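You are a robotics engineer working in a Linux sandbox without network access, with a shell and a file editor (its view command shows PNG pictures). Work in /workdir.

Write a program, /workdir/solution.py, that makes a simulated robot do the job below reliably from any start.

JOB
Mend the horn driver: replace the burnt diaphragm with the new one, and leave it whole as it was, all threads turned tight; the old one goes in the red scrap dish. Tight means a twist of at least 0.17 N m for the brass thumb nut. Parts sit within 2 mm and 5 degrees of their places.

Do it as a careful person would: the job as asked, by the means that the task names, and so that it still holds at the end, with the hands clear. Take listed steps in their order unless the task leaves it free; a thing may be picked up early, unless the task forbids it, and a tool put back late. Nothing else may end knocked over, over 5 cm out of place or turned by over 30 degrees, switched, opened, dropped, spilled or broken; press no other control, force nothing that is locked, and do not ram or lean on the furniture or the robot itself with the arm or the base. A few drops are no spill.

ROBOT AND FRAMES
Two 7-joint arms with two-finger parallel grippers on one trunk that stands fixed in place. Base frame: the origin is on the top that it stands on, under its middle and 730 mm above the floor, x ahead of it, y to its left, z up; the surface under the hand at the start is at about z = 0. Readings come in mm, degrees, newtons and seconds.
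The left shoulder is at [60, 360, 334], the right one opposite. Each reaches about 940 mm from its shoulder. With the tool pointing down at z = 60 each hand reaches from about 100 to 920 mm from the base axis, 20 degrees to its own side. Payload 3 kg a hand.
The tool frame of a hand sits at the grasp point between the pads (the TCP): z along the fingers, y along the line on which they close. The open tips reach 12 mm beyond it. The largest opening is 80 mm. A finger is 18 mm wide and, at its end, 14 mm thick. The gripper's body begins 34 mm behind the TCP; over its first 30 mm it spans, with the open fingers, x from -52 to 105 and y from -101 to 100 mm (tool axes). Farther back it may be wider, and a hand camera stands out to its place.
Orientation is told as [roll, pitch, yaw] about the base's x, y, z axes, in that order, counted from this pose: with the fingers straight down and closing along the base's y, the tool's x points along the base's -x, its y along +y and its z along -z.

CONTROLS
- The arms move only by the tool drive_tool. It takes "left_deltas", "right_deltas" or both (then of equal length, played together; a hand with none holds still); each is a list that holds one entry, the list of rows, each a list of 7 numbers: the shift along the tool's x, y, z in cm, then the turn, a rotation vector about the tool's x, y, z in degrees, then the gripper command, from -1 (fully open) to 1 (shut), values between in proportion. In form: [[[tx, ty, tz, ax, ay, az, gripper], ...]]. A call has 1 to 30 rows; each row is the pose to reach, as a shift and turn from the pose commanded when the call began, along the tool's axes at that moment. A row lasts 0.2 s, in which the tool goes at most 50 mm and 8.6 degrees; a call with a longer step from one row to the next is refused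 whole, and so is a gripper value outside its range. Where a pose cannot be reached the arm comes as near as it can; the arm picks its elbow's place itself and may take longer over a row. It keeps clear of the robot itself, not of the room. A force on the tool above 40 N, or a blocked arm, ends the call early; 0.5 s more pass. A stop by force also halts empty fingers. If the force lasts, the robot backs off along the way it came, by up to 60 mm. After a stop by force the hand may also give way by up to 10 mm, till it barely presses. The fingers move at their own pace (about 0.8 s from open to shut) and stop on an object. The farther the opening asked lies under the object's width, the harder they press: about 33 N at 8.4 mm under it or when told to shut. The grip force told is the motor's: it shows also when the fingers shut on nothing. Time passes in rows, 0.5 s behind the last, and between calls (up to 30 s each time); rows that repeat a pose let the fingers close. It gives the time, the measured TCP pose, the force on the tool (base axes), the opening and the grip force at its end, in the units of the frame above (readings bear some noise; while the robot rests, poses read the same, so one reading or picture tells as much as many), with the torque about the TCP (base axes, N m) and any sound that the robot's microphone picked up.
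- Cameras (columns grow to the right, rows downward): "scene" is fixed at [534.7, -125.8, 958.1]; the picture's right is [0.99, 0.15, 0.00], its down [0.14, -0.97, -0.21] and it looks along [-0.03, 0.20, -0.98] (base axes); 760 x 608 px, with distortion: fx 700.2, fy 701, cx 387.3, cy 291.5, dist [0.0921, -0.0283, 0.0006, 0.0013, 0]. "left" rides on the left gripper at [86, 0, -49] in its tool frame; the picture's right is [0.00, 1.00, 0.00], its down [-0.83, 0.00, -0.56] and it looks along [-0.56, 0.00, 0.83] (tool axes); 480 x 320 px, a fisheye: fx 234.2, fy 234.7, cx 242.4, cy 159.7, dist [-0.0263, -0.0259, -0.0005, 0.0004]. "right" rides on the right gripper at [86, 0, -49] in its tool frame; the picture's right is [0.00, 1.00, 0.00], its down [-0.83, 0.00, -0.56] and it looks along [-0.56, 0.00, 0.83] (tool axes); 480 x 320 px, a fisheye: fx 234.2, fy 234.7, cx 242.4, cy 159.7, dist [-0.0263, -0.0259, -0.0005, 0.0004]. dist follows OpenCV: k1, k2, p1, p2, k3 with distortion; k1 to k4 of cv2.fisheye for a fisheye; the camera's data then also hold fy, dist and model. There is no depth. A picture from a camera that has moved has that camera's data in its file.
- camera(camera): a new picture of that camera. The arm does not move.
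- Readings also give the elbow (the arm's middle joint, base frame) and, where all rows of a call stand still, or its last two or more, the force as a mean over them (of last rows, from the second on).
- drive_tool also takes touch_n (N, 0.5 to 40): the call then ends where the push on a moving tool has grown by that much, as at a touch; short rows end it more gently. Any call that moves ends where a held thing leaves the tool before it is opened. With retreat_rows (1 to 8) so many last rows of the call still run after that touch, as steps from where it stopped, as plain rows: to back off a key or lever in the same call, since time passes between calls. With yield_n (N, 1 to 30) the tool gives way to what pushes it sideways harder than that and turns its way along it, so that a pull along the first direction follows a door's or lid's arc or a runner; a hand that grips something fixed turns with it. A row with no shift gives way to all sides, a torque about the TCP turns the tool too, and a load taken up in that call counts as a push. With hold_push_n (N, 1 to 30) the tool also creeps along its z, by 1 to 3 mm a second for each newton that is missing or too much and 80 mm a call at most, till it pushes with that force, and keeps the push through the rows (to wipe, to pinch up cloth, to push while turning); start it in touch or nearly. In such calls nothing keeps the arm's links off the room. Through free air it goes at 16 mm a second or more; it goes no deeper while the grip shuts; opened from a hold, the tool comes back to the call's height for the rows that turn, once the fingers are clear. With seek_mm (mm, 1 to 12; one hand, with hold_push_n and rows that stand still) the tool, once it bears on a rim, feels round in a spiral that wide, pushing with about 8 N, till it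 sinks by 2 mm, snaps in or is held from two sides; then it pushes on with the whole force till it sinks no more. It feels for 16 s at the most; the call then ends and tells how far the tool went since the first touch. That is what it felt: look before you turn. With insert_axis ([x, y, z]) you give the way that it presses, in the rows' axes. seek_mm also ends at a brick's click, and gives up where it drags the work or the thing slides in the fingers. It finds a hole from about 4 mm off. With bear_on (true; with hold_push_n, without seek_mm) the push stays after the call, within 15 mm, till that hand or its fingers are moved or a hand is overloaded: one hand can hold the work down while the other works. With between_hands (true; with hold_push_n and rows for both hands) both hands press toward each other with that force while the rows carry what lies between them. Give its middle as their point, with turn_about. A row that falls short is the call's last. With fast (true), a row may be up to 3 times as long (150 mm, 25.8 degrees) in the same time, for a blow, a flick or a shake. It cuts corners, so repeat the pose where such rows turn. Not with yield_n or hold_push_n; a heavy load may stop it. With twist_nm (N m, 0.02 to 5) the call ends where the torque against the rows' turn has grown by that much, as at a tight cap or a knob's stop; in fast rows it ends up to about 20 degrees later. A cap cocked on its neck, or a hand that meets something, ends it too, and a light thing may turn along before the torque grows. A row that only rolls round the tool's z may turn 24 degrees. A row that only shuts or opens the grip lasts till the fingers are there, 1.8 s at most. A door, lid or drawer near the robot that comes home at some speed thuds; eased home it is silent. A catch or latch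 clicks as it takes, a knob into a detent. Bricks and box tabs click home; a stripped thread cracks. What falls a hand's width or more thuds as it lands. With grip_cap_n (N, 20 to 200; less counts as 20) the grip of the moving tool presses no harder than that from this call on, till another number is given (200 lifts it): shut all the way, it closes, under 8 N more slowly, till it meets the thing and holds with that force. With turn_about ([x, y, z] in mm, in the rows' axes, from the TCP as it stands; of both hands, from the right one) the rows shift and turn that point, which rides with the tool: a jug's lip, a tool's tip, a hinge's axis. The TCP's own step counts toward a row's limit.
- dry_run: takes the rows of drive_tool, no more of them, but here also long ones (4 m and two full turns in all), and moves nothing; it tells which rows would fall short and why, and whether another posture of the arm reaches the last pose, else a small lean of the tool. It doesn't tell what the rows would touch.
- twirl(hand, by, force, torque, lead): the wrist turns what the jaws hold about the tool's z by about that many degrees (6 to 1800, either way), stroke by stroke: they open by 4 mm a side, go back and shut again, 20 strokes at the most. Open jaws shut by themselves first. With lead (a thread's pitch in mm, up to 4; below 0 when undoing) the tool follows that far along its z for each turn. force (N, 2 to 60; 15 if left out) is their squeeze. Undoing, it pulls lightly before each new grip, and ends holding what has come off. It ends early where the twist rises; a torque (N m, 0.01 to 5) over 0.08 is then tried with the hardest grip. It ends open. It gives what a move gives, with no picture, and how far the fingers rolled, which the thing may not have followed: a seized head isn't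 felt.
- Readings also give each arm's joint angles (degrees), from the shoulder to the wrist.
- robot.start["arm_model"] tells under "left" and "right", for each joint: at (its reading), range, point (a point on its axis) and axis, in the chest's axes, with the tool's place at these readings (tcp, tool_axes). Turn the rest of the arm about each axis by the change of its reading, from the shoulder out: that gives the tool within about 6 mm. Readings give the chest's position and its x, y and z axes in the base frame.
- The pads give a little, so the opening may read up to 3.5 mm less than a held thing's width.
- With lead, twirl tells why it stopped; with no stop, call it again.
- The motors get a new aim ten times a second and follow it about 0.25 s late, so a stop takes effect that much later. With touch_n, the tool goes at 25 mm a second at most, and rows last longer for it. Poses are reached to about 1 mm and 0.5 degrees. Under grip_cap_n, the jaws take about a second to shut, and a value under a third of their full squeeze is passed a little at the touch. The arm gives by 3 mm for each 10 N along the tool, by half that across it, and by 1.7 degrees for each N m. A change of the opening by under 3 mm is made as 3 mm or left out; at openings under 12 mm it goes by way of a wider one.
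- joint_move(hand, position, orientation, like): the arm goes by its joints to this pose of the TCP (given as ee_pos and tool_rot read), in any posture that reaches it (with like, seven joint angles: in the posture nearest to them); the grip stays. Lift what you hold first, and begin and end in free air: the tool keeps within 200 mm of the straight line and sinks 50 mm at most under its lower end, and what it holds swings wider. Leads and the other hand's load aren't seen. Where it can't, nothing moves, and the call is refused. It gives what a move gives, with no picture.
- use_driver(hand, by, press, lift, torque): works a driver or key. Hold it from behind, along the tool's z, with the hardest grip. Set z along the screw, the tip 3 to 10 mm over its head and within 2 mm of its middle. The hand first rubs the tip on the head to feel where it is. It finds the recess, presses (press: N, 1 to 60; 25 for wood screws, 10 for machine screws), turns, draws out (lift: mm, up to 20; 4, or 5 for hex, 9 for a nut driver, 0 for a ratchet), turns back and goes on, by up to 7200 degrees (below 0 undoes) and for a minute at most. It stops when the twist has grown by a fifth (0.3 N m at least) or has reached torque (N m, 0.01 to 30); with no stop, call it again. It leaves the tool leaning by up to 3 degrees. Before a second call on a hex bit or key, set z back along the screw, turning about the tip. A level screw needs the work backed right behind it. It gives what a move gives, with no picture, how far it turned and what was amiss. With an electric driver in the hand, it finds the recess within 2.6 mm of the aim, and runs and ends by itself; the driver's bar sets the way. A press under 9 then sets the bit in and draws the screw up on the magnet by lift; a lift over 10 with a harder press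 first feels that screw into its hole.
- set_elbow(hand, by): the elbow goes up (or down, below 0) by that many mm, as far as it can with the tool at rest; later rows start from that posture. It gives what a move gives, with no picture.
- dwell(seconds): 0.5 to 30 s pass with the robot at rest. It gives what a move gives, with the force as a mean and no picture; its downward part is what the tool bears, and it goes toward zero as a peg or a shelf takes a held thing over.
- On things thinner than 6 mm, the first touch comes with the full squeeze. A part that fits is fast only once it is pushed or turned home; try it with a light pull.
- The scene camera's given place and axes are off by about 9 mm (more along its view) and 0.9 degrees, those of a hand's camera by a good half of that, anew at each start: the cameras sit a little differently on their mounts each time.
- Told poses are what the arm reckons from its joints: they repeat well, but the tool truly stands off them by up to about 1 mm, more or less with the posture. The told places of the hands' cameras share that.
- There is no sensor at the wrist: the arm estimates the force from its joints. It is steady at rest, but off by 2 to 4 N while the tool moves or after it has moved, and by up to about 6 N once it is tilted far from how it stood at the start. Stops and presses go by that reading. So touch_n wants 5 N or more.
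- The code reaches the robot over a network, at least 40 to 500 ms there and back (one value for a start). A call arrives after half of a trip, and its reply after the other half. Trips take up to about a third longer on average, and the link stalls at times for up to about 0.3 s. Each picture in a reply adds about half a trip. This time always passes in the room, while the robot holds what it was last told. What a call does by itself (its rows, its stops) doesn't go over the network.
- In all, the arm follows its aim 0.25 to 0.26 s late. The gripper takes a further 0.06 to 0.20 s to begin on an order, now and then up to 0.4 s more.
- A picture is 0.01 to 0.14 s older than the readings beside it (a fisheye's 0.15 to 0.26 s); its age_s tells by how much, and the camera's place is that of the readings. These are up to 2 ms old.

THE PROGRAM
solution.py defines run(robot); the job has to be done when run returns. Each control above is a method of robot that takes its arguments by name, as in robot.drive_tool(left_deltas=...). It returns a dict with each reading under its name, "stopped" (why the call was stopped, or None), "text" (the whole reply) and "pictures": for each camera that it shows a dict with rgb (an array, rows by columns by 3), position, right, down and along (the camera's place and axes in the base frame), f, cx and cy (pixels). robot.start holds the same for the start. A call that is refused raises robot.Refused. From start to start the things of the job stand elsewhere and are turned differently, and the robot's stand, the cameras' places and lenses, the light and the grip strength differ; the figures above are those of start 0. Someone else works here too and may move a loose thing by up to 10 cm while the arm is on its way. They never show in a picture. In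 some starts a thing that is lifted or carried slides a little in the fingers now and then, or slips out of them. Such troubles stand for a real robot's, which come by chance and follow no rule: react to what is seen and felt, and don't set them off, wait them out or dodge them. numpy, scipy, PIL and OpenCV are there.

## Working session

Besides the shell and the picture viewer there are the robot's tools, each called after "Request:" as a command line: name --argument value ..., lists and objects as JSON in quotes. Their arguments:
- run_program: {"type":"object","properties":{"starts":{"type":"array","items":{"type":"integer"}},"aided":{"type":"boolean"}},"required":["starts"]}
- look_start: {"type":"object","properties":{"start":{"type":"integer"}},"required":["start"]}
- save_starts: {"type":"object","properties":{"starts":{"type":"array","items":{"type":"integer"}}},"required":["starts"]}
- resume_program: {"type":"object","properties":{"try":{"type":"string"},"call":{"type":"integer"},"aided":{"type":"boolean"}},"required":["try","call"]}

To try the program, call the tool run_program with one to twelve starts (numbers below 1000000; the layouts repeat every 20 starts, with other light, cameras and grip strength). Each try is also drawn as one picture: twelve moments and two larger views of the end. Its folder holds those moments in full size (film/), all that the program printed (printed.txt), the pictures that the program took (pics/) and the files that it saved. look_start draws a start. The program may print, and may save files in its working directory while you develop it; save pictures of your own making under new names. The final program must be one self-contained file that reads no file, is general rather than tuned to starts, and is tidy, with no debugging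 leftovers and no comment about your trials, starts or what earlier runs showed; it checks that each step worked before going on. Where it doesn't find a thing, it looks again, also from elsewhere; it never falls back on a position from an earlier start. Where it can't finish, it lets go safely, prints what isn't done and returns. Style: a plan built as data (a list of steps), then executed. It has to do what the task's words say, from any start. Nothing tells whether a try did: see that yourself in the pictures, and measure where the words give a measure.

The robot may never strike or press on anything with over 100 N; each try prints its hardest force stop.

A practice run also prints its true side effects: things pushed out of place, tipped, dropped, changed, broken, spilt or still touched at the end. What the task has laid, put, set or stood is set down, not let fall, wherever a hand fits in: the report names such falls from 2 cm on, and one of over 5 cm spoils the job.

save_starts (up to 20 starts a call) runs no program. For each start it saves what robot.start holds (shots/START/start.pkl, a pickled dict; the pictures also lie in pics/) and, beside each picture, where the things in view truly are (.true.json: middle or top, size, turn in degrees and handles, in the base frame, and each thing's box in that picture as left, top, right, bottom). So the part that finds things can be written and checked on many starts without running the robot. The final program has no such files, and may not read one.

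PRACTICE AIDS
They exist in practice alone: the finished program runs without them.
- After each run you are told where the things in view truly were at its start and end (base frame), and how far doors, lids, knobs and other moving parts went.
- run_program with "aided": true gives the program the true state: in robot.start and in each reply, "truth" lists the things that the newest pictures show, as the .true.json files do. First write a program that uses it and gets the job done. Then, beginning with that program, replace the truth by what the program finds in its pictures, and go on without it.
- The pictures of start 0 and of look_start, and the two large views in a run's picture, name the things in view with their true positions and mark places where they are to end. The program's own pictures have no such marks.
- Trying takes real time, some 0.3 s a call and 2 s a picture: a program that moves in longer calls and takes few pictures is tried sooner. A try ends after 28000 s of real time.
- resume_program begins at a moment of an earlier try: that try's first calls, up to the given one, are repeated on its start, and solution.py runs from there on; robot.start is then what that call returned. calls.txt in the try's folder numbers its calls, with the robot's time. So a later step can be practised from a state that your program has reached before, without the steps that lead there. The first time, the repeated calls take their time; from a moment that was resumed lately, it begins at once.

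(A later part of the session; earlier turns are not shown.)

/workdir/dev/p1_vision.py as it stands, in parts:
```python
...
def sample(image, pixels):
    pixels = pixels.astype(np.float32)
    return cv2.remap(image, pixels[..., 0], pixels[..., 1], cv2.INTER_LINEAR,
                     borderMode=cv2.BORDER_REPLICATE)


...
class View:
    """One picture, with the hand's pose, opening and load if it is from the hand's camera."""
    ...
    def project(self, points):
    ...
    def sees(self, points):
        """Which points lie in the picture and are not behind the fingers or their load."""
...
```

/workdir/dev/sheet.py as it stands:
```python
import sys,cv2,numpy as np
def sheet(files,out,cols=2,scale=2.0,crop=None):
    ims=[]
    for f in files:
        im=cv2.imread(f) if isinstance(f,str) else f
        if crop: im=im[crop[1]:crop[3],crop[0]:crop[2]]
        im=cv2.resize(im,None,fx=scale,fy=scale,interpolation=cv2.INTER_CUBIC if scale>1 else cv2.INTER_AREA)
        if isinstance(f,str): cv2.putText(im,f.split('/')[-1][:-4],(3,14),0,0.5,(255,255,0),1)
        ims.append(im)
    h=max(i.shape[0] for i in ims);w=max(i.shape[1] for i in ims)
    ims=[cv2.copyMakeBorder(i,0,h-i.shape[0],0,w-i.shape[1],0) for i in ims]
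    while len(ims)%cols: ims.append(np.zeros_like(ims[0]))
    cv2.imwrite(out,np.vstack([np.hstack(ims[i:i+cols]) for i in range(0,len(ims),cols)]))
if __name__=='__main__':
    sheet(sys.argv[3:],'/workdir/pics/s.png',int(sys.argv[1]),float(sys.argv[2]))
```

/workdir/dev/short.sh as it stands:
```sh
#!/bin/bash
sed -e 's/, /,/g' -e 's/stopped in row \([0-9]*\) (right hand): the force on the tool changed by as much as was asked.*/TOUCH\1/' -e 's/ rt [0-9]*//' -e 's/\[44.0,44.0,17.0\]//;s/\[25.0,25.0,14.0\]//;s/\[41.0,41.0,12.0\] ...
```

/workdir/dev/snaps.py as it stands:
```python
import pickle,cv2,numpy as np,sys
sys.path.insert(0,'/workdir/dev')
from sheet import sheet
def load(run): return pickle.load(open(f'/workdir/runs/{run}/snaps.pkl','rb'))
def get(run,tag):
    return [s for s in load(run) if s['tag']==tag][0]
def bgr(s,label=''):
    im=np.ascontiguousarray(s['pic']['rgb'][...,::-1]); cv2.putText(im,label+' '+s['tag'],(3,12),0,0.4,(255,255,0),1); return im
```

```bash
cd /workdir && python3 -c "
import sys; sys.path.insert(0,'dev')
from sheet import sheet
import glob
fs=[glob.glob(f'shots/{s}/pics/*scene.png')[0] for s in (7,102,109,110,0,119)]
sheet(fs,'pics/s.png',3,0.8)
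"; ls shots/7 shots/7/pics; cat dev/col.py; cat runs/005_start2/log.txt | dev/short.sh | head -150
```

```text
shots/7:
pics
start.pkl

shots/7/pics:
000_left.json
000_left.png
000_left.true.json
000_right.json
000_right.png
000_right.true.json
000_scene.json
000_scene.png
000_scene.true.json
from cal2 import *
import json
M=pickle.load(open('mounts2.pkl','rb'))
U=np.array([.7071,.7071,0]); Vv=np.array([-.7071,.7071,0])
def col(v,P):
    uv=v.project(np.array(P))[None]
    return np.array([np.median(sample(v.ch[k],uv)) for k in('red','yellow','light')])
def ring(c,r,z): a=np.arange(0,6.28,.3); return np.stack([c[0]+r*np.cos(a),c[1]+r*np.sin(a),z+0*a],1)
rows={}
for r in runs:
    G={s['tag']:s for s in load(r)}; V=lambda t:View(G[t],M[r]); C=np.array([417,7,0.])
    def add(k,tag,P):
        v=V(tag); rows.setdefault(k,[]).append(col(v,P)-(w if k!='wood' else 0))
    w=col(V('cal0'),np.r_[ring(C,85,9)]); add('wood','cal0',ring(C,85,9))
    add('wood park','pad view back',ring(tr(G['pad view back'],'pad')['centre'],35,9))
    add('wood new','dish view',ring(C+100*U,15,9))
    add('green','cal0',ring(C+150*Vv,15,0)); add('green2','new v3',ring(C+180*U-170*Vv,15,0))
    add('nut','cal0',ring(C-39*U,8,93)); add('nut park','n1 view back',ring(tr(G['n1 view back'],'nut',np.array([222,-117]))['centre'],8,23))
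    add('cover','cal0',ring(C,15,79)); add('cover park','cover view back',ring(tr(G['cover view back'],'cover')['centre'],15,33))
    add('plate','empty view',ring(C,30,55)); add('pad','pad view',ring(C,10,75)); add('pad park','pad view back',ring(tr(G['pad view back'],'pad')['centre'],10,21))
    add('burnt','burnt view',ring(C,18.7,66)); add('burnt dome','burnt view',ring(C,6,60)); add('new','new in',ring(C,18.7,66)); add('new dome','new in',ring(C,6,60))
    d=tr(G['dish view2'],'dish')['centre']; add('dish','dish view2',ring(d,25,13)); add('stand','empty view',ring([541,60],17,16))
    add('floor','new far',ring([800,-500],50,-730))
for k,a in rows.items(): a=np.array(a); print('%-10s'%k,'red',a[:,0],'yel',a[:,1],'L',a[:,2])
# wood / green in the scene camera over the 20 starts
o=[]
for i in range(20):
    p=pickle.load(open(f'../shots/{i}/start.pkl','rb'))['pictures']['scene']; L=np.log(cv2.GaussianBlur(p['rgb'].astype(np.float32),(0,0),1)+5)
    def c(P):
        q=(P-p['position'])@np.array([p['right'],p['down'],p['along']]).T; uv=q[:,:2]/q[:,2:]*p['f']+[p['cx'],p['cy']]; l=np.median(sample(L,uv[None])[0],0); return [l[0]-l[1],l[1]-l[2],l[1]]
    o.append(c(ring(C+60*U+75*Vv,12,9))+c(ring(C+150*U+150*Vv,12,0))+c(ring(C,12,79)))
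o=np.array(o); print('scene wood/green/cover'); print(o.min(0)); print(np.median(o,0)); print(o.max(0))
turn t 38.2 [389,-21.3,94.4] [0.2,0.1,-129.5] F [-5.2,-2.3,1.2] T [-0.05,-0.14,0.03] op 23.8 20.6 j7 -148.2  
turn t 45.4 [389.3,-20.9,95.4] [0,0,-129.6] F [-4.3,1,-1.4] T [-0.09,-0.19,0.13] op 24.2 18.7 j7 -148.8  
turn t 52.2 [389.3,-21.2,96] [0,-0.1,-129.7] F [-7.4,-1.4,-1.5] T [-0.08,-0.25,0.02] op 24.4 19.3 j7 -149.1  
turn t 59.6 [389.3,-21.6,96.5] [0,0,-129.8] F [-5.6,-1.2,-0.7] T [0.05,-0.08,0.09] op 23.8 20.2 j7 -149.2  
turn t 67.0 [389.7,-21.1,97.8] [0.1,-0.1,-129.7] F [-4.1,-1.7,-1.4] T [-0.08,-0.23,-0.04] op 24.2 20.0 j7 -149.8  
turn t 74.4 [389.4,-21.3,98.9] [0.1,0,-129.5] F [-4.5,-4.3,-1.6] T [0.1,-0.16,-0.01] op 24.4 19.0 j7 -150.3  
turn t 81.8 [389.4,-21.4,99.2] [0.1,0,-129.7] F [-2.8,-2.9,-0.9] T [-0.04,-0.09,0.01] op 23.8 19.8 j7 -150.5  
turn t 89.3 [390.1,-21.2,100.5] [0.1,0,-130] F [-3.6,0.2,-0.5] T [-0.12,-0.47,0.21] op 24.4 20.2 j7 -150.5  
pull t 90.5 [390.1,-21,103.3] [0.1,0,-130.1] F [-2.9,0.7,-0.8] T [-0.18,-0.42,0.18] op 24.4 19.6 j7 -150.9  
lift t 91.4 [389.8,-21.4,116.9] [0.2,0,-130] F [-0.3,0.9,-2.1] T [-0.1,-0.2,0.15] op 24.4 20.0 j7 -152.7  
n0 down exp 23.5 t 101.0 [307.7,-201.7,23.8] [0,0,45] F [-2.3,0.8,2.6] T [-0.17,-0.27,0.11] op 24.4 20.0 j7 44.7 TOUCH6
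turn t 117.2 [445,34.2,95] [0.2,-0.1,-130.1] F [-0.2,2,-2.7] T [-0.11,-0.17,-0.09] op 23.8 19.3 j7 -144.9  
turn t 124.2 [445,34.2,95.2] [-0.1,0,-129.9] F [-1.4,0.8,-0.6] T [-0.14,-0.25,0.12] op 24.2 19.8 j7 -145.0  
turn t 131.2 [444.8,34.2,96.4] [0,-0.1,-129.9] F [-2,-0.7,-2.5] T [0.1,-0.39,0.19] op 24.4 20.4 j7 -145.2  
turn t 138.1 [444.8,34.2,96.9] [0.1,0,-129.9] F [-1.5,1.1,-2.3] T [-0.02,-0.11,-0.09] op 23.8 19.9 j7 -144.8  
turn t 145.2 [445.1,34.4,97.5] [0,0,-130] F [-3,0.6,-2.2] T [-0.02,-0.35,0.02] op 24.2 19.5 j7 -144.8  
turn t 152.2 [444.5,33.9,98] [0.1,-0.2,-129.8] F [-3.8,-2.8,-1.2] T [0.01,-0.27,0.02] op 24.4 20.0 j7 -144.8  
turn t 158.9 [444.7,34,99.4] [0.2,0.1,-129.9] F [-2.8,-0.6,0.1] T [-0.01,-0.24,0.1] op 23.8 20.3 j7 -144.7  
turn t 165.9 [444.8,34,100.4] [0.1,0,-130] F [-4.7,-0.6,-1.4] T [0.08,-0.53,0.07] op 24.2 18.9 j7 -144.8  
pull t 167.1 [444.6,34.2,103] [0.1,0,-130.2] F [-3.7,-0.7,-2.1] T [0.09,-0.56,0.02] op 24.2 19.0 j7 -144.7  
lift t 168.0 [445,33.8,117] [0.1,0,-130.3] F [-3.7,-1,-2.4] T [0.19,-0.43,0.05] op 24.2 19.3 j7 -145.5  
n1 down exp 23.5 t 178.4 [222.4,-116.8,24.2] [0.1,0.1,44.9] F [-0.8,0.8,0.2] T [-0.13,-0.15,0.14] op 24.2 19.3 j7 -51.4 TOUCH6
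cover t 188.2 [416.7,6.7,76.7] [0.1,0,44.9] F [-1,0.3,0.1] T [-0.12,-0.15,0.07] op 53.5 20.7 j7 -39.8  
cover down exp 30.0 t 197.6 [297.2,-63.2,30.5] [0.1,0,44.9] F [-3.2,-0.7,2] T [0.09,-0.26,0.07] op 53.5 20.3 j7 -47.5 TOUCH7
pad t 206.7 [416.2,6,79.1] [-0.2,-0.2,45] F [-0.2,1.5,1.2] T [-0.15,-0.06,0.1] op 30.7 11.5 j7 -38.1  
    T felt pad [416,6,115]  45.0 0 [109,121]
    T burnt diaphragm [417,6,58]  45.0 0 [49,66]
pad down exp 25.0 t 215.0 [363.1,-130.7,25] [-0.2,-0.1,45] F [-1.8,0.8,1.3] T [-0.03,-0.27,0.1] op 27.6 20.0 j7 -61.1 TOUCH7
burnt t 225.1 [417.1,5.8,68.4] [0.2,0.1,45.1] F [-1.2,0.1,-1.8] T [-0.02,-0.22,0.09] op 43.4 20.8 j7 -38.0  
burnt lift t 226.9 [416.9,6.7,80] [0.2,0.1,45.1] F [-0.8,0.2,-3.3] T [-0.03,-0.07,-0.04] op 43.4 20.1 j7 -36.9  
    T burnt diaphragm [418,6,114]  45.0 0 [105,122]
burnt down exp 32.5 t 236.5 [575,158.1,32.6] [0.2,0.1,45.1] F [-1.9,-2.1,1.8] T [0.18,-0.16,0.11] op 43.4 20.0 j7 -23.9 TOUCH8
    T burnt diaphragm [575,158,22]  45.0 0 [13,30]
    T red scrap dish [575,157,20] [95,130,22] 45.0 0 [9,31]
{'name': 'new diaphragm','centre': [633,47,13],'size': ,'yaw': -173,'tilt': 31,'foot_top_z': [-10,36]}
{'name': 'new diaphragm','centre': [633,47,13],'size': ,'yaw': -173,'tilt': 31,'foot_top_z': [-10,36]}
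new at t 267.1 [637.5,42.4,22.9] [0,-30.5,135] F [-1.4,-1,2.4] T [0.12,-0.38,0.08] op 66.4 0.0 j7 -137.6  
new grip t 269.2 [637.5,42.3,22.8] [-0.1,-30.6,135] F [-2.1,-1,0.8] T [0.12,-0.34,-0.02] op 42.3 20.0 j7 -137.7  
    T new diaphragm [632,47,53]  -173.0 31 [30,76]
new offset [  0.2   0.1 -16.6] {'name': 'new diaphragm','centre': [417,5,108],'size': ,'yaw': 90,'tilt': 0,'foot_top_z': [99,116]}
new enter t 279.3 [416.5,5.7,74.1] [0,-0.2,45.1] F [-1.9,-0.6,-0.4] T [0.11,-0.24,-0.05] op 41.9 18.6 j7 -44.1 TOUCH7
    T new diaphragm [417,5,58]  90.0 0 [49,66]
new seek t 283.9 [418.5,6,73.5] [0.1,0.1,45.8] F [-3.1,-1.9,0.3] T [0.1,-0.34,0.14] op 41.9 19.1 j7 -44.6 stopped in row 2 (right hand): it sank and bears again,or is held from two sides; the commanded pose is now the measured one 
[,,'stopped in row 2 (right hand): it sank and bears again,or is held from two sides; the commanded pose is now the measured one']
    T new diaphragm [418,6,58]  91.0 0 [49,66]
    T new diaphragm [418,6,58]  91.0 0 [49,66]
pad regrip t 295.8 [363.5,-130.1,24.9] [0.1,0.1,45] F [-1.8,-1.6,1] T [0.06,-0.26,0.06] op 28.1 18.0 j7 -64.1  
pad offset [-0.5  0.1 -9.4] {'name': 'felt pad','centre': [416,6,120],'size': ,'yaw': 45,'tilt': 0,'foot_top_z': [114,126]}
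pad enter t 302.9 [417.1,5.7,79] [0.1,0.1,45] F [-0.8,-0.7,2.1] T [0.2,-0.12,0.11] op 28.0 17.7 j7 -42.9  
pad seat exp 79.0 t 304.1 [417,5.9,78.8] [0.1,0.1,45] F [-1.8,-0.7,2.7] T [0.22,-0.17,0.1] op 28.0 17.6 j7 -42.9 TOUCH2
    T felt pad [417,6,69]  45.0 0 [63,75]
    T felt pad [417,6,69]  45.0 0 [63,75]
cover regrip t 315.9 [297.3,-64.1,29] [-0.2,-0.1,45] F [-0.4,0.8,0.6] T [-0.12,-0.1,0.18] op 53.6 17.3 j7 -49.4  
cover offset [ 0.2  0.6 -7.7] {'name': 'driver cover','centre': [417,6,122],'size': ,'yaw': 45,'tilt': 0,'foot_top_z': [110,134]}
cover enter t 322.8 [416.4,5.1,110.4] [-0.2,-0.1,45] F [-0.3,-0.7,1.8] T [0.07,-0.06,0.16] op 53.6 17.8 j7 -40.1  
cover seat exp 76.0 t 328.6 [416.8,5.4,75.3] [-0.2,-0.1,45] F [-1.9,2,2.1] T [-0.27,-0.38,0.19] op 53.6 16.9 j7 -42.2 TOUCH25
    T driver cover [417,6,67]  45.0 0 [55,79]
    T driver cover [417,6,67]  45.0 0 [55,79]
n0 regrip t 341.6 [307,-203.3,22.6] [0.3,-0.1,45] F [-2.3,2.2,-0.2] T [-0.15,-0.36,0.11] op 24.4 20.0 j7 -76.5  
n0 offset [-0.2  0.4 -6.6] {'name': 'brass thumb nut','centre': [389,-21,118],'size': ,'yaw': -81,'tilt': 0,'foot_top_z': [111,125]}
n0 enter t 348.9 [389.9,-22.6,103] [0.2,-0.1,45] F [-3.1,2.6,0.8] T [-0.16,-0.31,0.22] op 24.4 19.4 j7 -40.6  
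n0 seat exp 99.5 t 350.3 [389.4,-22.1,98.6] [0.3,-0.1,45.1] F [-2.4,2.7,2.5] T [-0.15,-0.2,0.18] op 24.4 19.6 j7 -41.0 TOUCH5
    T brass thumb nut [390,-22,92]  -81.0 0 [85,99]
    T brass thumb nut [222,-117,16]  -83.0 0 [9,23]
turn t 355.6 [389.7,-21.6,98.1] [0.3,0,-49.3] F [-0.5,-0.8,1.7] T [-0.16,-0.03,0.1] op 23.9 18.2 j7 48.8  
turn t 362.6 [389.8,-21.8,97.8] [0,0.1,-50.1] F [-1.9,2.1,3.9] T [-0.15,-0.24,0.27] op 23.9 19.2 j7 49.4  
turn t 369.5 [389.9,-22.1,97.1] [0.2,0.1,-50.3] F [-0.9,0.4,2.5] T [-0.08,-0.18,0.07] op 24.4 20.1 j7 49.5  
turn t 376.3 [389.5,-22,95.6] [0.3,0.1,-50.2] F [-0.5,-0.2,0.7] T [0.1,-0.12,0.11] op 23.9 19.1 j7 49.3  
turn t 383.1 [389.5,-21.4,95] [0.2,0.3,-50.2] F [-5.9,-0.4,-1.2] T [0.06,-0.55,0.07] op 23.9 18.4 j7 49.2  
turn t 390.0 [389.6,-21.8,94.2] [0.2,0.1,-50.1] F [-0.9,-1.7,-0.3] T [0.01,-0.18,0.03] op 24.4 20.3 j7 49.3  
    T brass thumb nut [389,-22,87]  44.0 0 [80,94]
    T brass thumb nut [222,-118,16]  -83.0 0 [9,23]
twirl t 439.6 [389.6,-22,93.7] [0.3,0.1,41.2] F [-1.9,0.7,-0.5] T [-0.11,-0.29,0.1] op 38.8 0.0 j7 -33.4 the twist at the wrist rose to the torque asked for 
[,'fingers rolled: 482.0','strokes: 5','stopped: the twist at the wrist rose to the torque asked for']
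    T brass thumb nut [389,-22,86]  -92.0 0 [79,93]
    T brass thumb nut [222,-118,16]  -83.0 0 [9,23]
n1 regrip t 450.4 [222,-118.3,23.5] [0,0,45.2] F [0.4,-0.7,0.5] T [0.05,-0.01,0.02] op 24.1 20.7 j7 -53.0  
n1 offset [ 0.2  0.1 -7.4] {'name': 'brass thumb nut','centre': [445,34,117],'size': ,'yaw': -83,'tilt': 0,'foot_top_z': [110,124]}
n1 enter t 458.2 [444.3,33.2,103.6] [0,0,45.2] F [-1.8,-0.8,1.4] T [0.19,-0.35,0.31] op 24.1 20.6 j7 -31.5  
n1 seat exp 99.5 t 459.6 [444.2,33.4,99.7] [0.1,0,45.3] F [-3.1,0.7,-0.6] T [-0.06,-0.36,0.33] op 23.9 20.8 j7 -31.9 TOUCH4
    T brass thumb nut [389,-22,86]  -92.0 0 [79,93]
    T brass thumb nut [444,33,92]  -84.0 0 [85,99]
turn t 464.9 [444,33.5,98.9] [0.1,0,-49.6] F [-2.2,0.6,0.8] T [-0.05,-0.45,0.07] op 23.8 19.4 j7 54.4  
turn t 471.9 [443.9,33.6,98.4] [0.1,0.1,-50] F [-2.4,0.2,-0.4] T [0.11,-0.01,0.17] op 23.9 19.8 j7 54.5  
turn t 478.9 [444.1,33.7,97.9] [0.2,-0.1,-50.1] F [-0.8,-0.6,-1.4] T [0.11,-0.4,0.16] op 24.4 20.4 j7 54.4  
turn t 486.0 [444.3,33.5,97.2] [0,0.2,-50] F [-2.7,-0.2,0.1] T [0.08,-0.49,0.18] op 23.9 18.4 j7 54.3  
turn t 493.0 [443.8,33.7,96.5] [0,0.2,-50.5] F [-4.6,0.3,3.7] T [0.06,-0.16,0.13] op 23.9 19.3 j7 54.6  
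turn t 500.4 [443.9,33.9,95] [-0.1,0.2,-50.1] F [-4.2,-0.4,-1.4] T [0.08,-0.08,-0.02] op 24.4 20.7 j7 54.0  
    T brass thumb nut [389,-22,86]  -92.0 0 [79,93]
    T brass thumb nut [444,33,87]  39.0 0 [80,94]
twirl t 549.5 [444.2,33.4,94.6] [0,0.3,41.3] F [-2.7,0.3,-0.2] T [-0.03,-0.38,-0.05] op 38.8 0.1 j7 -31.1 the twist at the wrist rose to the torque asked for 
[,'fingers rolled: 482.0','strokes: 5','stopped: the twist at the wrist rose to the torque asked for']
    T brass thumb nut [389,-22,86]  -92.0 0 [79,93]
    T brass thumb nut [444,33,86]  -93.0 0 [79,93]
```

View /workdir/pics/s.png

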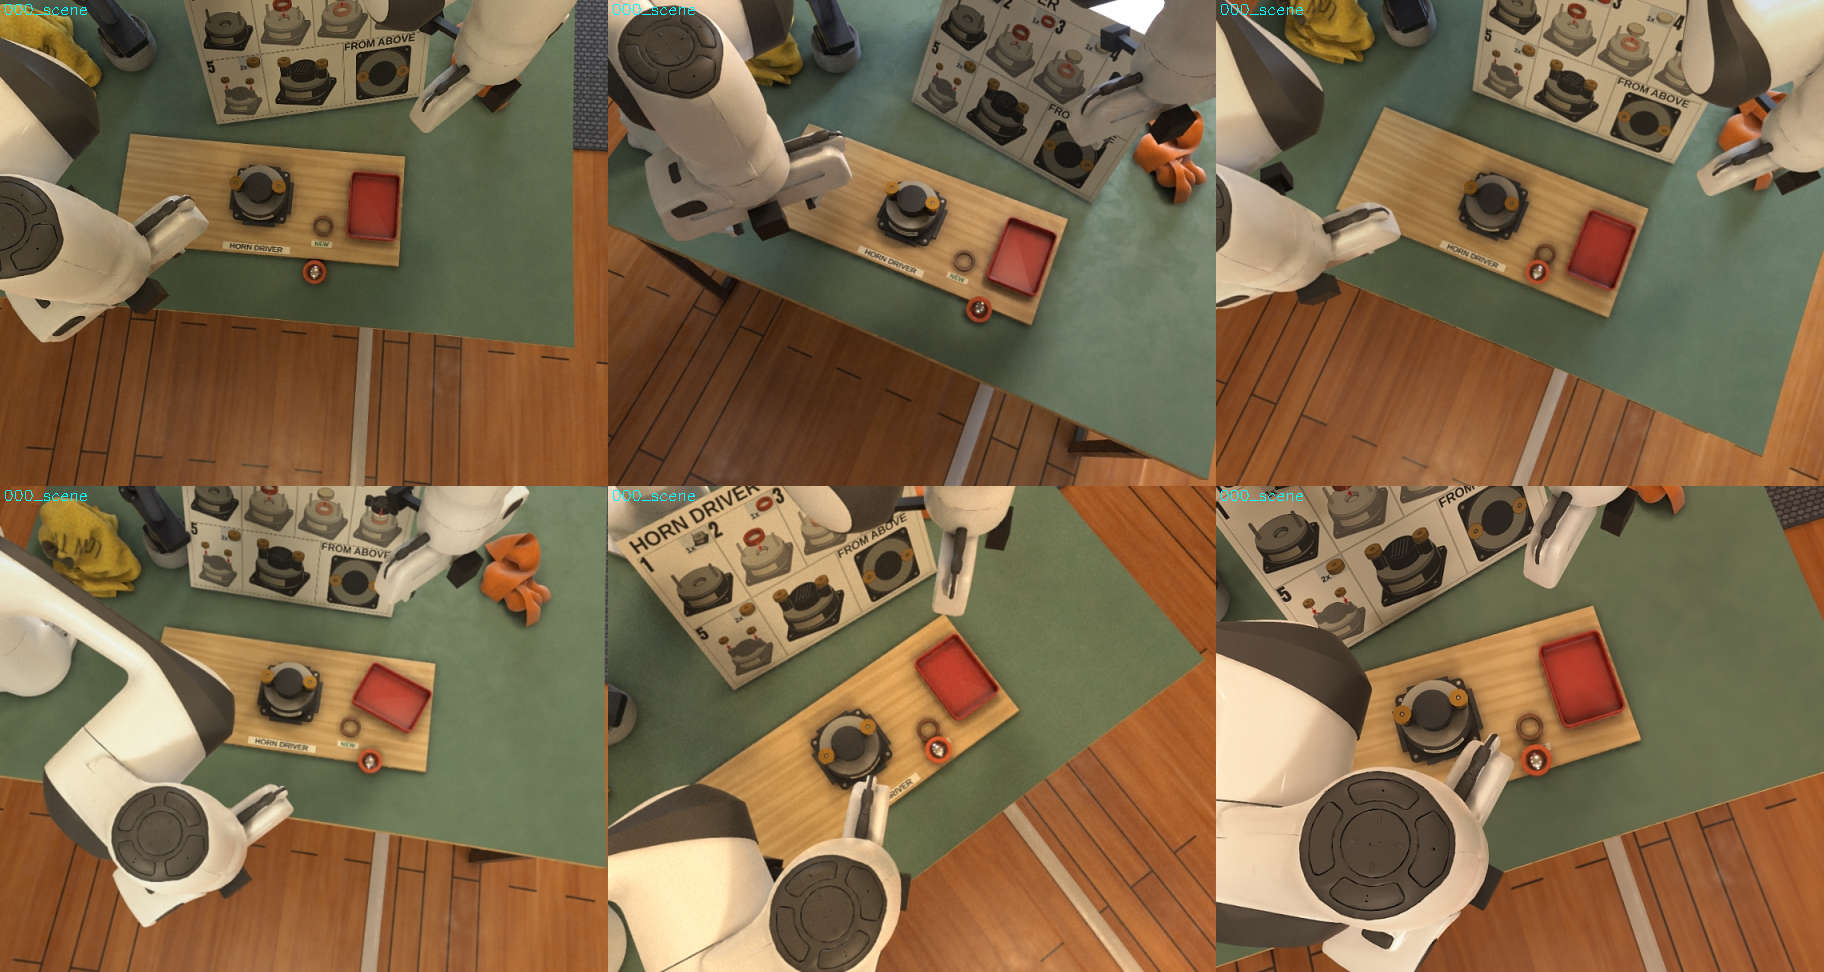

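```bash
cd /workdir/dev && cat > t2.py <<'EOF'
import pickle,sys,glob,time
from p1_vision import *
np.set_printoptions(suppress=True,precision=2,linewidth=170)
U=np.array([.7071,.7071,0]); V=np.array([-.7071,.7071,0]); C=np.array([417,7,0.])
class Raw(Camera):
    def balance(s,t): return t.astype(np.float32)
def shift(some,c,widths):
    for w in widths:
        a=np.linalg.norm(some[:,:2]-c[:2],axis=1)<w
        if a.mean()>0.015: c=np.median(some[a],0)
    return c
o=[]
for d in sorted(glob.glob('../shots/*'),key=lambda d:int(d.split('/')[-1])):
    s=pickle.load(open(d+'/start.pkl','rb'))
    for c in ('scene','right'):
        v=View(s['pictures'][c],Raw(),None,80)
        P=np.array([C+u*U+w*V+[0,0,9] for u in np.arange(-250,100,10) for w in (-70,75,85)])
        w=np.median(sample(v.tones,v.project(P)[None])[0][v.sees(P)],0)
        some=v.tones[::3,::3].reshape(-1,3)
        m=shift(some,np.array([-0.12,0.28,4.5]),(0.2,0.12,0.08))
        w2=shift(some,m+[0.43,0.25,0.4],(0.08,0.06,0.05,0.04))
        print(d[9:],c,w,m,w-m,w2-w)
EOF
python3 t2.py
```

```text
0 scene [0.3  0.55 4.98] [-0.05  0.36  4.62] [0.34 0.19 0.35] [0.01 0.02 0.02]
0 right [0.28 0.58 4.77] [-0.07  0.37  4.38] [0.35 0.21 0.38] [-0.   -0.    0.03]
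1 scene [0.35 0.57 4.96] [-0.02  0.28  4.73] [0.37 0.29 0.23] [0.01 0.01 0.01]
1 right [0.34 0.52 4.97] [-0.    0.35  4.55] [0.34 0.17 0.42] [ 0.04  0.04 -0.31]
2 scene [0.2  0.38 4.86] [-0.05  0.3   4.66] [0.24 0.08 0.2 ] [0.19 0.17 0.2 ]
2 right [0.29 0.52 5.19] [-0.05  0.32  4.71] [0.34 0.2  0.49] [ 0.02  0.02 -0.15]
3 scene [0.29 0.51 4.67] [-0.07  0.31  4.41] [0.36 0.2  0.26] [0.01 0.01 0.03]
3 right [0.32 0.57 4.67] [-0.03  0.35  4.27] [0.35 0.22 0.4 ] [ 0.02 -0.02  0.03]
4 scene [0.28 0.52 4.78] [-0.05  0.33  4.5 ] [0.34 0.19 0.27] [0.02 0.02 0.04]
4 right [0.29 0.53 4.81] [-0.06  0.34  4.36] [0.35 0.19 0.45] [0.01 0.01 0.02]
5 scene [0.32 0.56 4.77] [-0.03  0.35  4.46] [0.35 0.21 0.31] [ 0.   -0.    0.02]
5 right [0.3  0.55 5.02] [-0.05  0.34  4.55] [0.35 0.21 0.47] [ 0.   -0.   -0.05]
6 scene [0.28 0.52 4.9 ] [-0.06  0.32  4.52] [0.34 0.2  0.38] [0.   0.   0.02]
6 right [0.3  0.53 4.94] [-0.04  0.35  4.55] [0.33 0.19 0.39] [0.01 0.02 0.  ]
7 scene [0.26 0.51 4.73] [-0.11  0.29  4.49] [0.37 0.21 0.24] [ 0.01  0.03 -0.01]
7 right [0.28 0.54 4.93] [-0.07  0.33  4.49] [0.36 0.2  0.44] [ 0.01  0.01 -0.06]
8 scene [0.31 0.57 4.91] [-0.04  0.36  4.52] [0.35 0.21 0.39] [-0.   -0.01  0.01]
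8 right [0.26 0.5  5.13] [-0.07  0.34  4.53] [0.33 0.16 0.6 ] [ 0.02  0.04 -0.11]
9 scene [0.4  0.58 4.71] [0.03 0.36 4.39] [0.37 0.22 0.32] [-0.    0.    0.07]
9 right [0.32 0.54 4.75] [-0.05  0.32  4.42] [0.36 0.21 0.33] [-0.    0.    0.04]
10 scene [0.28 0.45 4.76] [-0.08  0.27  4.42] [0.36 0.18 0.34] [0.01 0.03 0.02]
10 right [0.29 0.52 4.79] [-0.08  0.31  4.32] [0.37 0.21 0.48] [ 0.01 -0.   -0.1 ]
11 scene [0.28 0.49 4.89] [-0.06  0.33  4.59] [0.33 0.16 0.31] [0.1  0.09 0.09]
11 right [0.3  0.55 4.84] [-0.05  0.34  4.49] [0.35 0.2  0.35] [ 0.    0.01 -0.02]
12 scene [0.31 0.56 4.57] [-0.05  0.37  4.25] [0.36 0.2  0.32] [0.   0.01 0.01]
12 right [0.29 0.53 4.7 ] [-0.06  0.35  4.3 ] [0.36 0.17 0.4 ] [0.   0.04 0.04]
13 scene [0.31 0.54 4.87] [-0.05  0.34  4.51] [0.36 0.2  0.36] [ 0.    0.   -0.01]
13 right [0.27 0.47 4.8 ] [-0.07  0.31  4.43] [0.35 0.15 0.37] [0.01 0.04 0.01]
14 scene [0.32 0.48 4.85] [-0.07  0.21  4.71] [0.39 0.27 0.13] [ 0.01  0.01 -0.05]
14 right [0.29 0.4  4.94] [-0.04  0.3   4.35] [0.32 0.1  0.6 ] [ 0.21  0.15 -0.25]
15 scene [0.3  0.48 4.93] [-0.05  0.3   4.63] [0.35 0.19 0.3 ] [0.   0.01 0.03]
15 right [0.28 0.48 4.78] [-0.06  0.31  4.36] [0.35 0.18 0.42] [ 0.06  0.06 -0.41]
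16 scene [0.34 0.54 4.78] [-0.02  0.32  4.5 ] [0.36 0.22 0.28] [-0.  0. -0.]
16 right [0.33 0.55 4.93] [-0.03  0.33  4.6 ] [0.36 0.22 0.33] [ 0.01 -0.01 -0.07]
17 scene [0.28 0.48 4.99] [-0.04  0.31  4.75] [0.32 0.17 0.24] [0.11 0.08 0.16]
17 right [0.3  0.5  5.08] [-0.04  0.31  4.63] [0.34 0.19 0.45] [ 0.05  0.04 -0.45]
18 scene [0.32 0.51 4.72] [-0.02  0.32  4.44] [0.34 0.19 0.28] [0.01 0.01 0.03]
18 right [0.31 0.55 4.84] [-0.05  0.31  4.47] [0.36 0.24 0.37] [-0.   -0.04 -0.02]
19 scene [0.3  0.53 4.92] [-0.04  0.33  4.56] [0.34 0.2  0.35] [ 0.01  0.   -0.02]
19 right [0.28 0.5  4.82] [-0.06  0.32  4.37] [0.34 0.19 0.45] [ 0.02  0.02 -0.04]
100 scene [0.29 0.5  4.78] [-0.06  0.31  4.55] [0.35 0.19 0.23] [ 0.01  0.02 -0.  ]
100 right [0.27 0.49 4.79] [-0.08  0.31  4.21] [0.35 0.18 0.58] [ 0.01  0.03 -0.03]
101 scene [0.3  0.53 4.93] [-0.04  0.32  4.52] [0.34 0.21 0.41] [ 0.01  0.02 -0.02]
101 right [0.35 0.56 4.89] [0.01 0.36 4.28] [0.34 0.2  0.61] [ 0.01  0.01 -0.06]
102 scene [0.25 0.42 4.95] [-0.1   0.19  4.69] [0.35 0.23 0.25] [ 0.01  0.01 -0.04]
102 right [0.3  0.47 5.07] [-0.06  0.28  4.52] [0.36 0.19 0.55] [ 0.01  0.02 -0.15]
103 scene [0.3  0.52 4.76] [-0.04  0.34  4.44] [0.34 0.19 0.31] [ 0.02  0.02 -0.02]
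103 right [0.29 0.54 4.88] [-0.05  0.36  4.45] [0.35 0.18 0.43] [ 0.02  0.03 -0.04]
104 scene [0.28 0.48 4.79] [-0.08  0.29  4.5 ] [0.36 0.19 0.29] [0.01 0.02 0.02]
104 right [0.33 0.54 4.75] [-0.04  0.33  4.34] [0.37 0.21 0.41] [-0.    0.   -0.02]
105 scene [0.27 0.48 5.09] [-0.05  0.32  4.7 ] [0.32 0.16 0.39] [0.11 0.09 0.01]
105 right [0.3  0.51 5.08] [-0.03  0.33  4.67] [0.34 0.18 0.41] [ 0.08  0.05 -0.46]
106 scene [0.32 0.45 4.69] [-0.05  0.23  4.5 ] [0.37 0.21 0.19] [0.   0.01 0.08]
106 right [0.28 0.51 5.03] [-0.06  0.3   4.62] [0.34 0.2  0.41] [ 0.03  0.01 -0.11]
107 scene [0.28 0.53 4.75] [-0.09  0.31  4.62] [0.37 0.22 0.13] [-0.01 -0.01  0.05]
107 right [0.29 0.51 4.88] [-0.07  0.31  4.45] [0.35 0.2  0.43] [ 0.    0.01 -0.04]
108 scene [0.35 0.54 4.6 ] [-0.05  0.25  4.39] [0.39 0.29 0.21] [ 0.02  0.01 -0.06]
108 right [0.31 0.5  4.57] [-0.05  0.34  4.03] [0.36 0.16 0.54] [0.02 0.02 0.01]
109 scene [0.27 0.5  4.81] [-0.14  0.19  4.67] [0.41 0.31 0.14] [ 0.   -0.01  0.  ]
109 right [0.29 0.48 4.96] [-0.05  0.32  4.58] [0.34 0.16 0.38] [ 0.01  0.05 -0.  ]
110 scene [0.25 0.5  4.94] [-0.1   0.3   4.71] [0.35 0.2  0.23] [0.01 0.   0.02]
110 right [0.27 0.5  5.15] [-0.09  0.32  4.8 ] [0.36 0.18 0.36] [ 0.06  0.04 -0.4 ]
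111 scene [0.28 0.5  4.85] [-0.07  0.3   4.49] [0.35 0.2  0.37] [ 0.   -0.01 -0.15]
111 right [0.25 0.47 5.16] [-0.07  0.32  4.52] [0.33 0.15 0.64] [ 0.08  0.07 -0.69]
112 scene [0.33 0.55 4.72] [-0.03  0.33  4.38] [0.37 0.22 0.34] [ 0.01  0.02 -0.01]
112 right [0.33 0.54 4.72] [-0.04  0.35  4.33] [0.37 0.19 0.39] [ 0.    0.03 -0.01]
113 scene [0.25 0.39 4.93] [-0.07  0.32  4.52] [0.31 0.07 0.41] [0.03 0.13 0.01]
113 right [0.28 0.52 4.74] [-0.06  0.33  4.49] [0.34 0.19 0.25] [0.01 0.01 0.15]
114 scene [0.34 0.53 5.02] [0.01 0.34 4.67] [0.33 0.19 0.34] [0.01 0.02 0.01]
114 right [0.32 0.55 4.82] [-0.03  0.34  4.36] [0.35 0.21 0.46] [ 0.    0.01 -0.04]
115 scene [0.19 0.35 4.65] [-0.03  0.31  4.54] [0.22 0.04 0.11] [0.14 0.18 0.15]
115 right [0.31 0.54 5.01] [-0.04  0.32  4.58] [0.35 0.21 0.43] [ 0.   -0.   -0.01]
116 scene [0.27 0.5  4.93] [-0.08  0.27  4.86] [0.35 0.23 0.08] [0.03 0.05 0.02]
116 right [0.29 0.52 4.87] [-0.05  0.32  4.4 ] [0.35 0.2  0.47] [0.01 0.01 0.01]
117 scene [0.34 0.53 5.08] [-0.01  0.32  4.78] [0.34 0.21 0.3 ] [ 0.    0.01 -0.04]
117 right [0.32 0.47 4.75] [-0.02  0.31  4.52] [0.34 0.16 0.23] [ 0.07  0.07 -0.27]
118 scene [0.31 0.64 4.88] [-0.02  0.44  4.58] [0.34 0.2  0.3 ] [0.01 0.01 0.06]
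118 right [0.33 0.56 4.76] [-0.03  0.35  4.36] [0.36 0.21 0.4 ] [ 0.    0.   -0.06]
119 scene [0.19 0.22 4.93] [-0.03  0.32  4.61] [ 0.23 -0.1   0.32] [0.2  0.35 0.08]
119 right [0.33 0.37 4.97] [-0.02  0.18  4.62] [0.34 0.19 0.35] [ 0.03  0.03 -0.24]
```

```bash
cd /workdir/dev && cat > t3.py <<'EOF'
from snaps import *
from p1_vision import *
np.set_printoptions(suppress=True,precision=2,linewidth=170)
class Raw(Camera):
    def balance(s,t): return t.astype(np.float32)
def shift(some,c,widths):
    for w in widths:
        a=np.linalg.norm(some[:,:2]-c[:2],axis=1)<w
        if a.mean()>0.015: c=np.median(some[a],0)
    return c,a.mean()
for r in ('005_start2','005_start14'):
  for s in load(r)[::3]:
    v=View(s['pic'],Raw()); some=v.tones[::3,::3].reshape(-1,3)
    m,a=shift(some,np.array([-0.05,0.32,4.5]),(0.15,0.1,0.07))
    w,b=shift(some,m+[0.35,0.2,0.4],(0.06,0.04))
    print(r,'%-16s'%s['tag'],m,round(a,2),w,round(b,2),w-m, round(s['pic']['rgb'].mean()))
EOF
python3 t3.py
```

```text
005_start2 cal0             [-0.04  0.31  4.65] 0.25 [0.29 0.5  5.05] 0.11 [0.34 0.19 0.39] 100
005_start2 cal2             [-0.05  0.28  4.8 ] 0.18 [0.28 0.47 5.06] 0.16 [0.33 0.19 0.26] 112
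005_start2 cal5             [-0.04  0.31  4.71] 0.18 [0.29 0.51 5.13] 0.07 [0.33 0.2  0.42] 99
005_start2 n0 at            [-0.04  0.3   4.63] 0.2 [0.28 0.48 5.  ] 0.28 [0.32 0.18 0.37] 100
005_start2 n1 above         [-0.04  0.3   4.62] 0.23 [0.29 0.51 5.11] 0.1 [0.33 0.21 0.49] 95
005_start2 n1 parked        [-0.06  0.26  4.48] 0.41 [0.29 0.48 4.89] 0.2 [0.35 0.21 0.42] 92
005_start2 cover held       [-0.04  0.3   4.65] 0.22 [0.29 0.49 5.  ] 0.14 [0.33 0.19 0.35] 92
005_start2 pad held         [-0.04  0.3   4.6 ] 0.22 [0.29 0.49 4.94] 0.14 [0.33 0.19 0.34] 93
005_start2 burnt at         [-0.04  0.3   4.61] 0.14 [0.29 0.48 4.89] 0.19 [0.33 0.18 0.28] 84
005_start2 dish view2       [-0.04  0.31  4.67] 0.22 [0.3  0.49 5.09] 0.13 [0.34 0.19 0.42] 95
005_start2 empty view2      [-0.05  0.29  4.63] 0.15 [0.29 0.49 5.02] 0.15 [0.34 0.2  0.39] 109
005_start2 new v2           [-0.05  0.3   4.54] 0.36 [0.31 0.5  4.92] 0.11 [0.36 0.21 0.38] 90
005_start2 new at           [-0.05  0.29  4.66] 0.59 [0.27 0.5  4.19] 0.02 [ 0.32  0.2  -0.46] 90
005_start2 new held over    [-0.04  0.3   4.63] 0.23 [0.28 0.48 4.99] 0.14 [0.33 0.18 0.36] 97
005_start2 new seated2      [-0.04  0.3   4.61] 0.16 [0.28 0.47 4.92] 0.2 [0.32 0.17 0.31] 88
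005_start2 pad at back      [-0.05  0.28  4.61] 0.12 [0.28 0.46 4.88] 0.36 [0.33 0.18 0.27] 101
005_start2 pad seated       [-0.04  0.3   4.61] 0.17 [0.28 0.48 4.93] 0.19 [0.32 0.18 0.31] 90
005_start2 cover at back    [-0.04  0.29  4.6 ] 0.08 [0.29 0.46 4.79] 0.35 [0.32 0.17 0.2 ] 90
005_start2 cover seated     [-0.04  0.3   4.65] 0.16 [0.28 0.47 4.96] 0.21 [0.32 0.18 0.32] 87
005_start2 n0 at back       [-0.07  0.27  4.51] 0.47 [0.28 0.46 4.65] 0.18 [0.35 0.19 0.14] 82
005_start2 n0 seated        [-0.04  0.3   4.68] 0.2 [0.29 0.48 5.  ] 0.24 [0.33 0.19 0.32] 102
005_start2 n1 view back     [-0.05  0.27  4.54] 0.28 [0.29 0.48 4.91] 0.29 [0.34 0.21 0.37] 101
005_start2 n1 over          [-0.04  0.3   4.74] 0.22 [0.29 0.5  5.16] 0.11 [0.33 0.2  0.42] 102
005_start2 n1 tight         [-0.04  0.3   4.63] 0.2 [0.29 0.5  5.04] 0.09 [0.33 0.19 0.41] 88
005_start14 cal0             [-0.03  0.29  4.33] 0.16 [0.32 0.49 4.75] 0.11 [0.36 0.2  0.42] 90
005_start14 cal2             [-0.05  0.24  4.51] 0.14 [0.31 0.46 4.71] 0.16 [0.36 0.22 0.2 ] 86
005_start14 cal5             [-0.03  0.28  4.45] 0.14 [0.31 0.47 4.93] 0.07 [0.34 0.19 0.47] 91
005_start14 n0 at            [-0.03  0.28  4.29] 0.17 [0.32 0.48 4.61] 0.24 [0.35 0.2  0.32] 78
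005_start14 n1 above         [-0.03  0.28  4.3 ] 0.19 [0.32 0.48 4.68] 0.1 [0.35 0.2  0.38] 77
005_start14 n1 parked        [-0.08  0.23  4.27] 0.39 [0.28 0.43 4.73] 0.15 [0.35 0.2  0.46] 78
005_start14 cover held       [-0.03  0.27  4.37] 0.19 [0.32 0.48 4.62] 0.14 [0.35 0.21 0.25] 80
005_start14 pad held         [-0.03  0.27  4.37] 0.19 [0.32 0.48 4.6 ] 0.14 [0.35 0.21 0.23] 82
005_start14 burnt at         [-0.03  0.27  4.39] 0.15 [0.31 0.47 4.55] 0.17 [0.35 0.21 0.16] 72
005_start14 dish view2       [-0.03  0.26  4.39] 0.12 [0.33 0.48 4.53] 0.15 [0.37 0.21 0.14] 75
005_start14 empty view2      [-0.05  0.27  4.31] 0.13 [0.32 0.49 4.7 ] 0.17 [0.37 0.22 0.39] 82
005_start14 new v2           [-0.05  0.27  4.3 ] 0.18 [0.32 0.48 4.81] 0.15 [0.37 0.21 0.52] 95
005_start14 new at           [-0.05  0.28  4.11] 0.47 [0.32 0.47 4.54] 0.04 [0.37 0.19 0.44] 65
005_start14 new held over    [-0.03  0.27  4.35] 0.19 [0.32 0.48 4.61] 0.14 [0.35 0.2  0.26] 82
005_start14 new in           [-0.03  0.28  4.35] 0.18 [0.32 0.48 4.7 ] 0.11 [0.35 0.2  0.35] 84
005_start14 pad held over    [-0.03  0.27  4.36] 0.19 [0.32 0.48 4.61] 0.13 [0.35 0.21 0.25] 83
005_start14 pad in           [-0.03  0.28  4.32] 0.18 [0.32 0.48 4.68] 0.11 [0.35 0.2  0.36] 82
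005_start14 cover held over  [-0.03  0.28  4.31] 0.19 [0.32 0.49 4.54] 0.13 [0.35 0.21 0.23] 74
005_start14 cover in         [-0.03  0.28  4.35] 0.18 [0.32 0.48 4.7 ] 0.12 [0.35 0.21 0.36] 80
005_start14 n0 held over     [-0.04  0.27  4.36] 0.19 [0.32 0.49 4.58] 0.18 [0.36 0.21 0.22] 82
005_start14 n0 run down      [-0.06  0.27  4.27] 0.11 [0.32 0.49 4.59] 0.2 [0.38 0.22 0.33] 72
005_start14 n1 at back       [-0.08  0.22  4.28] 0.44 [0.27 0.43 4.64] 0.11 [0.35 0.21 0.37] 76
005_start14 n1 seated        [-0.03  0.28  4.3 ] 0.19 [0.32 0.48 4.62] 0.11 [0.35 0.2  0.32] 71
005_start14 n1 tight         [-0.04  0.28  4.22] 0.16 [0.32 0.49 4.53] 0.12 [0.36 0.2  0.31] 65
```

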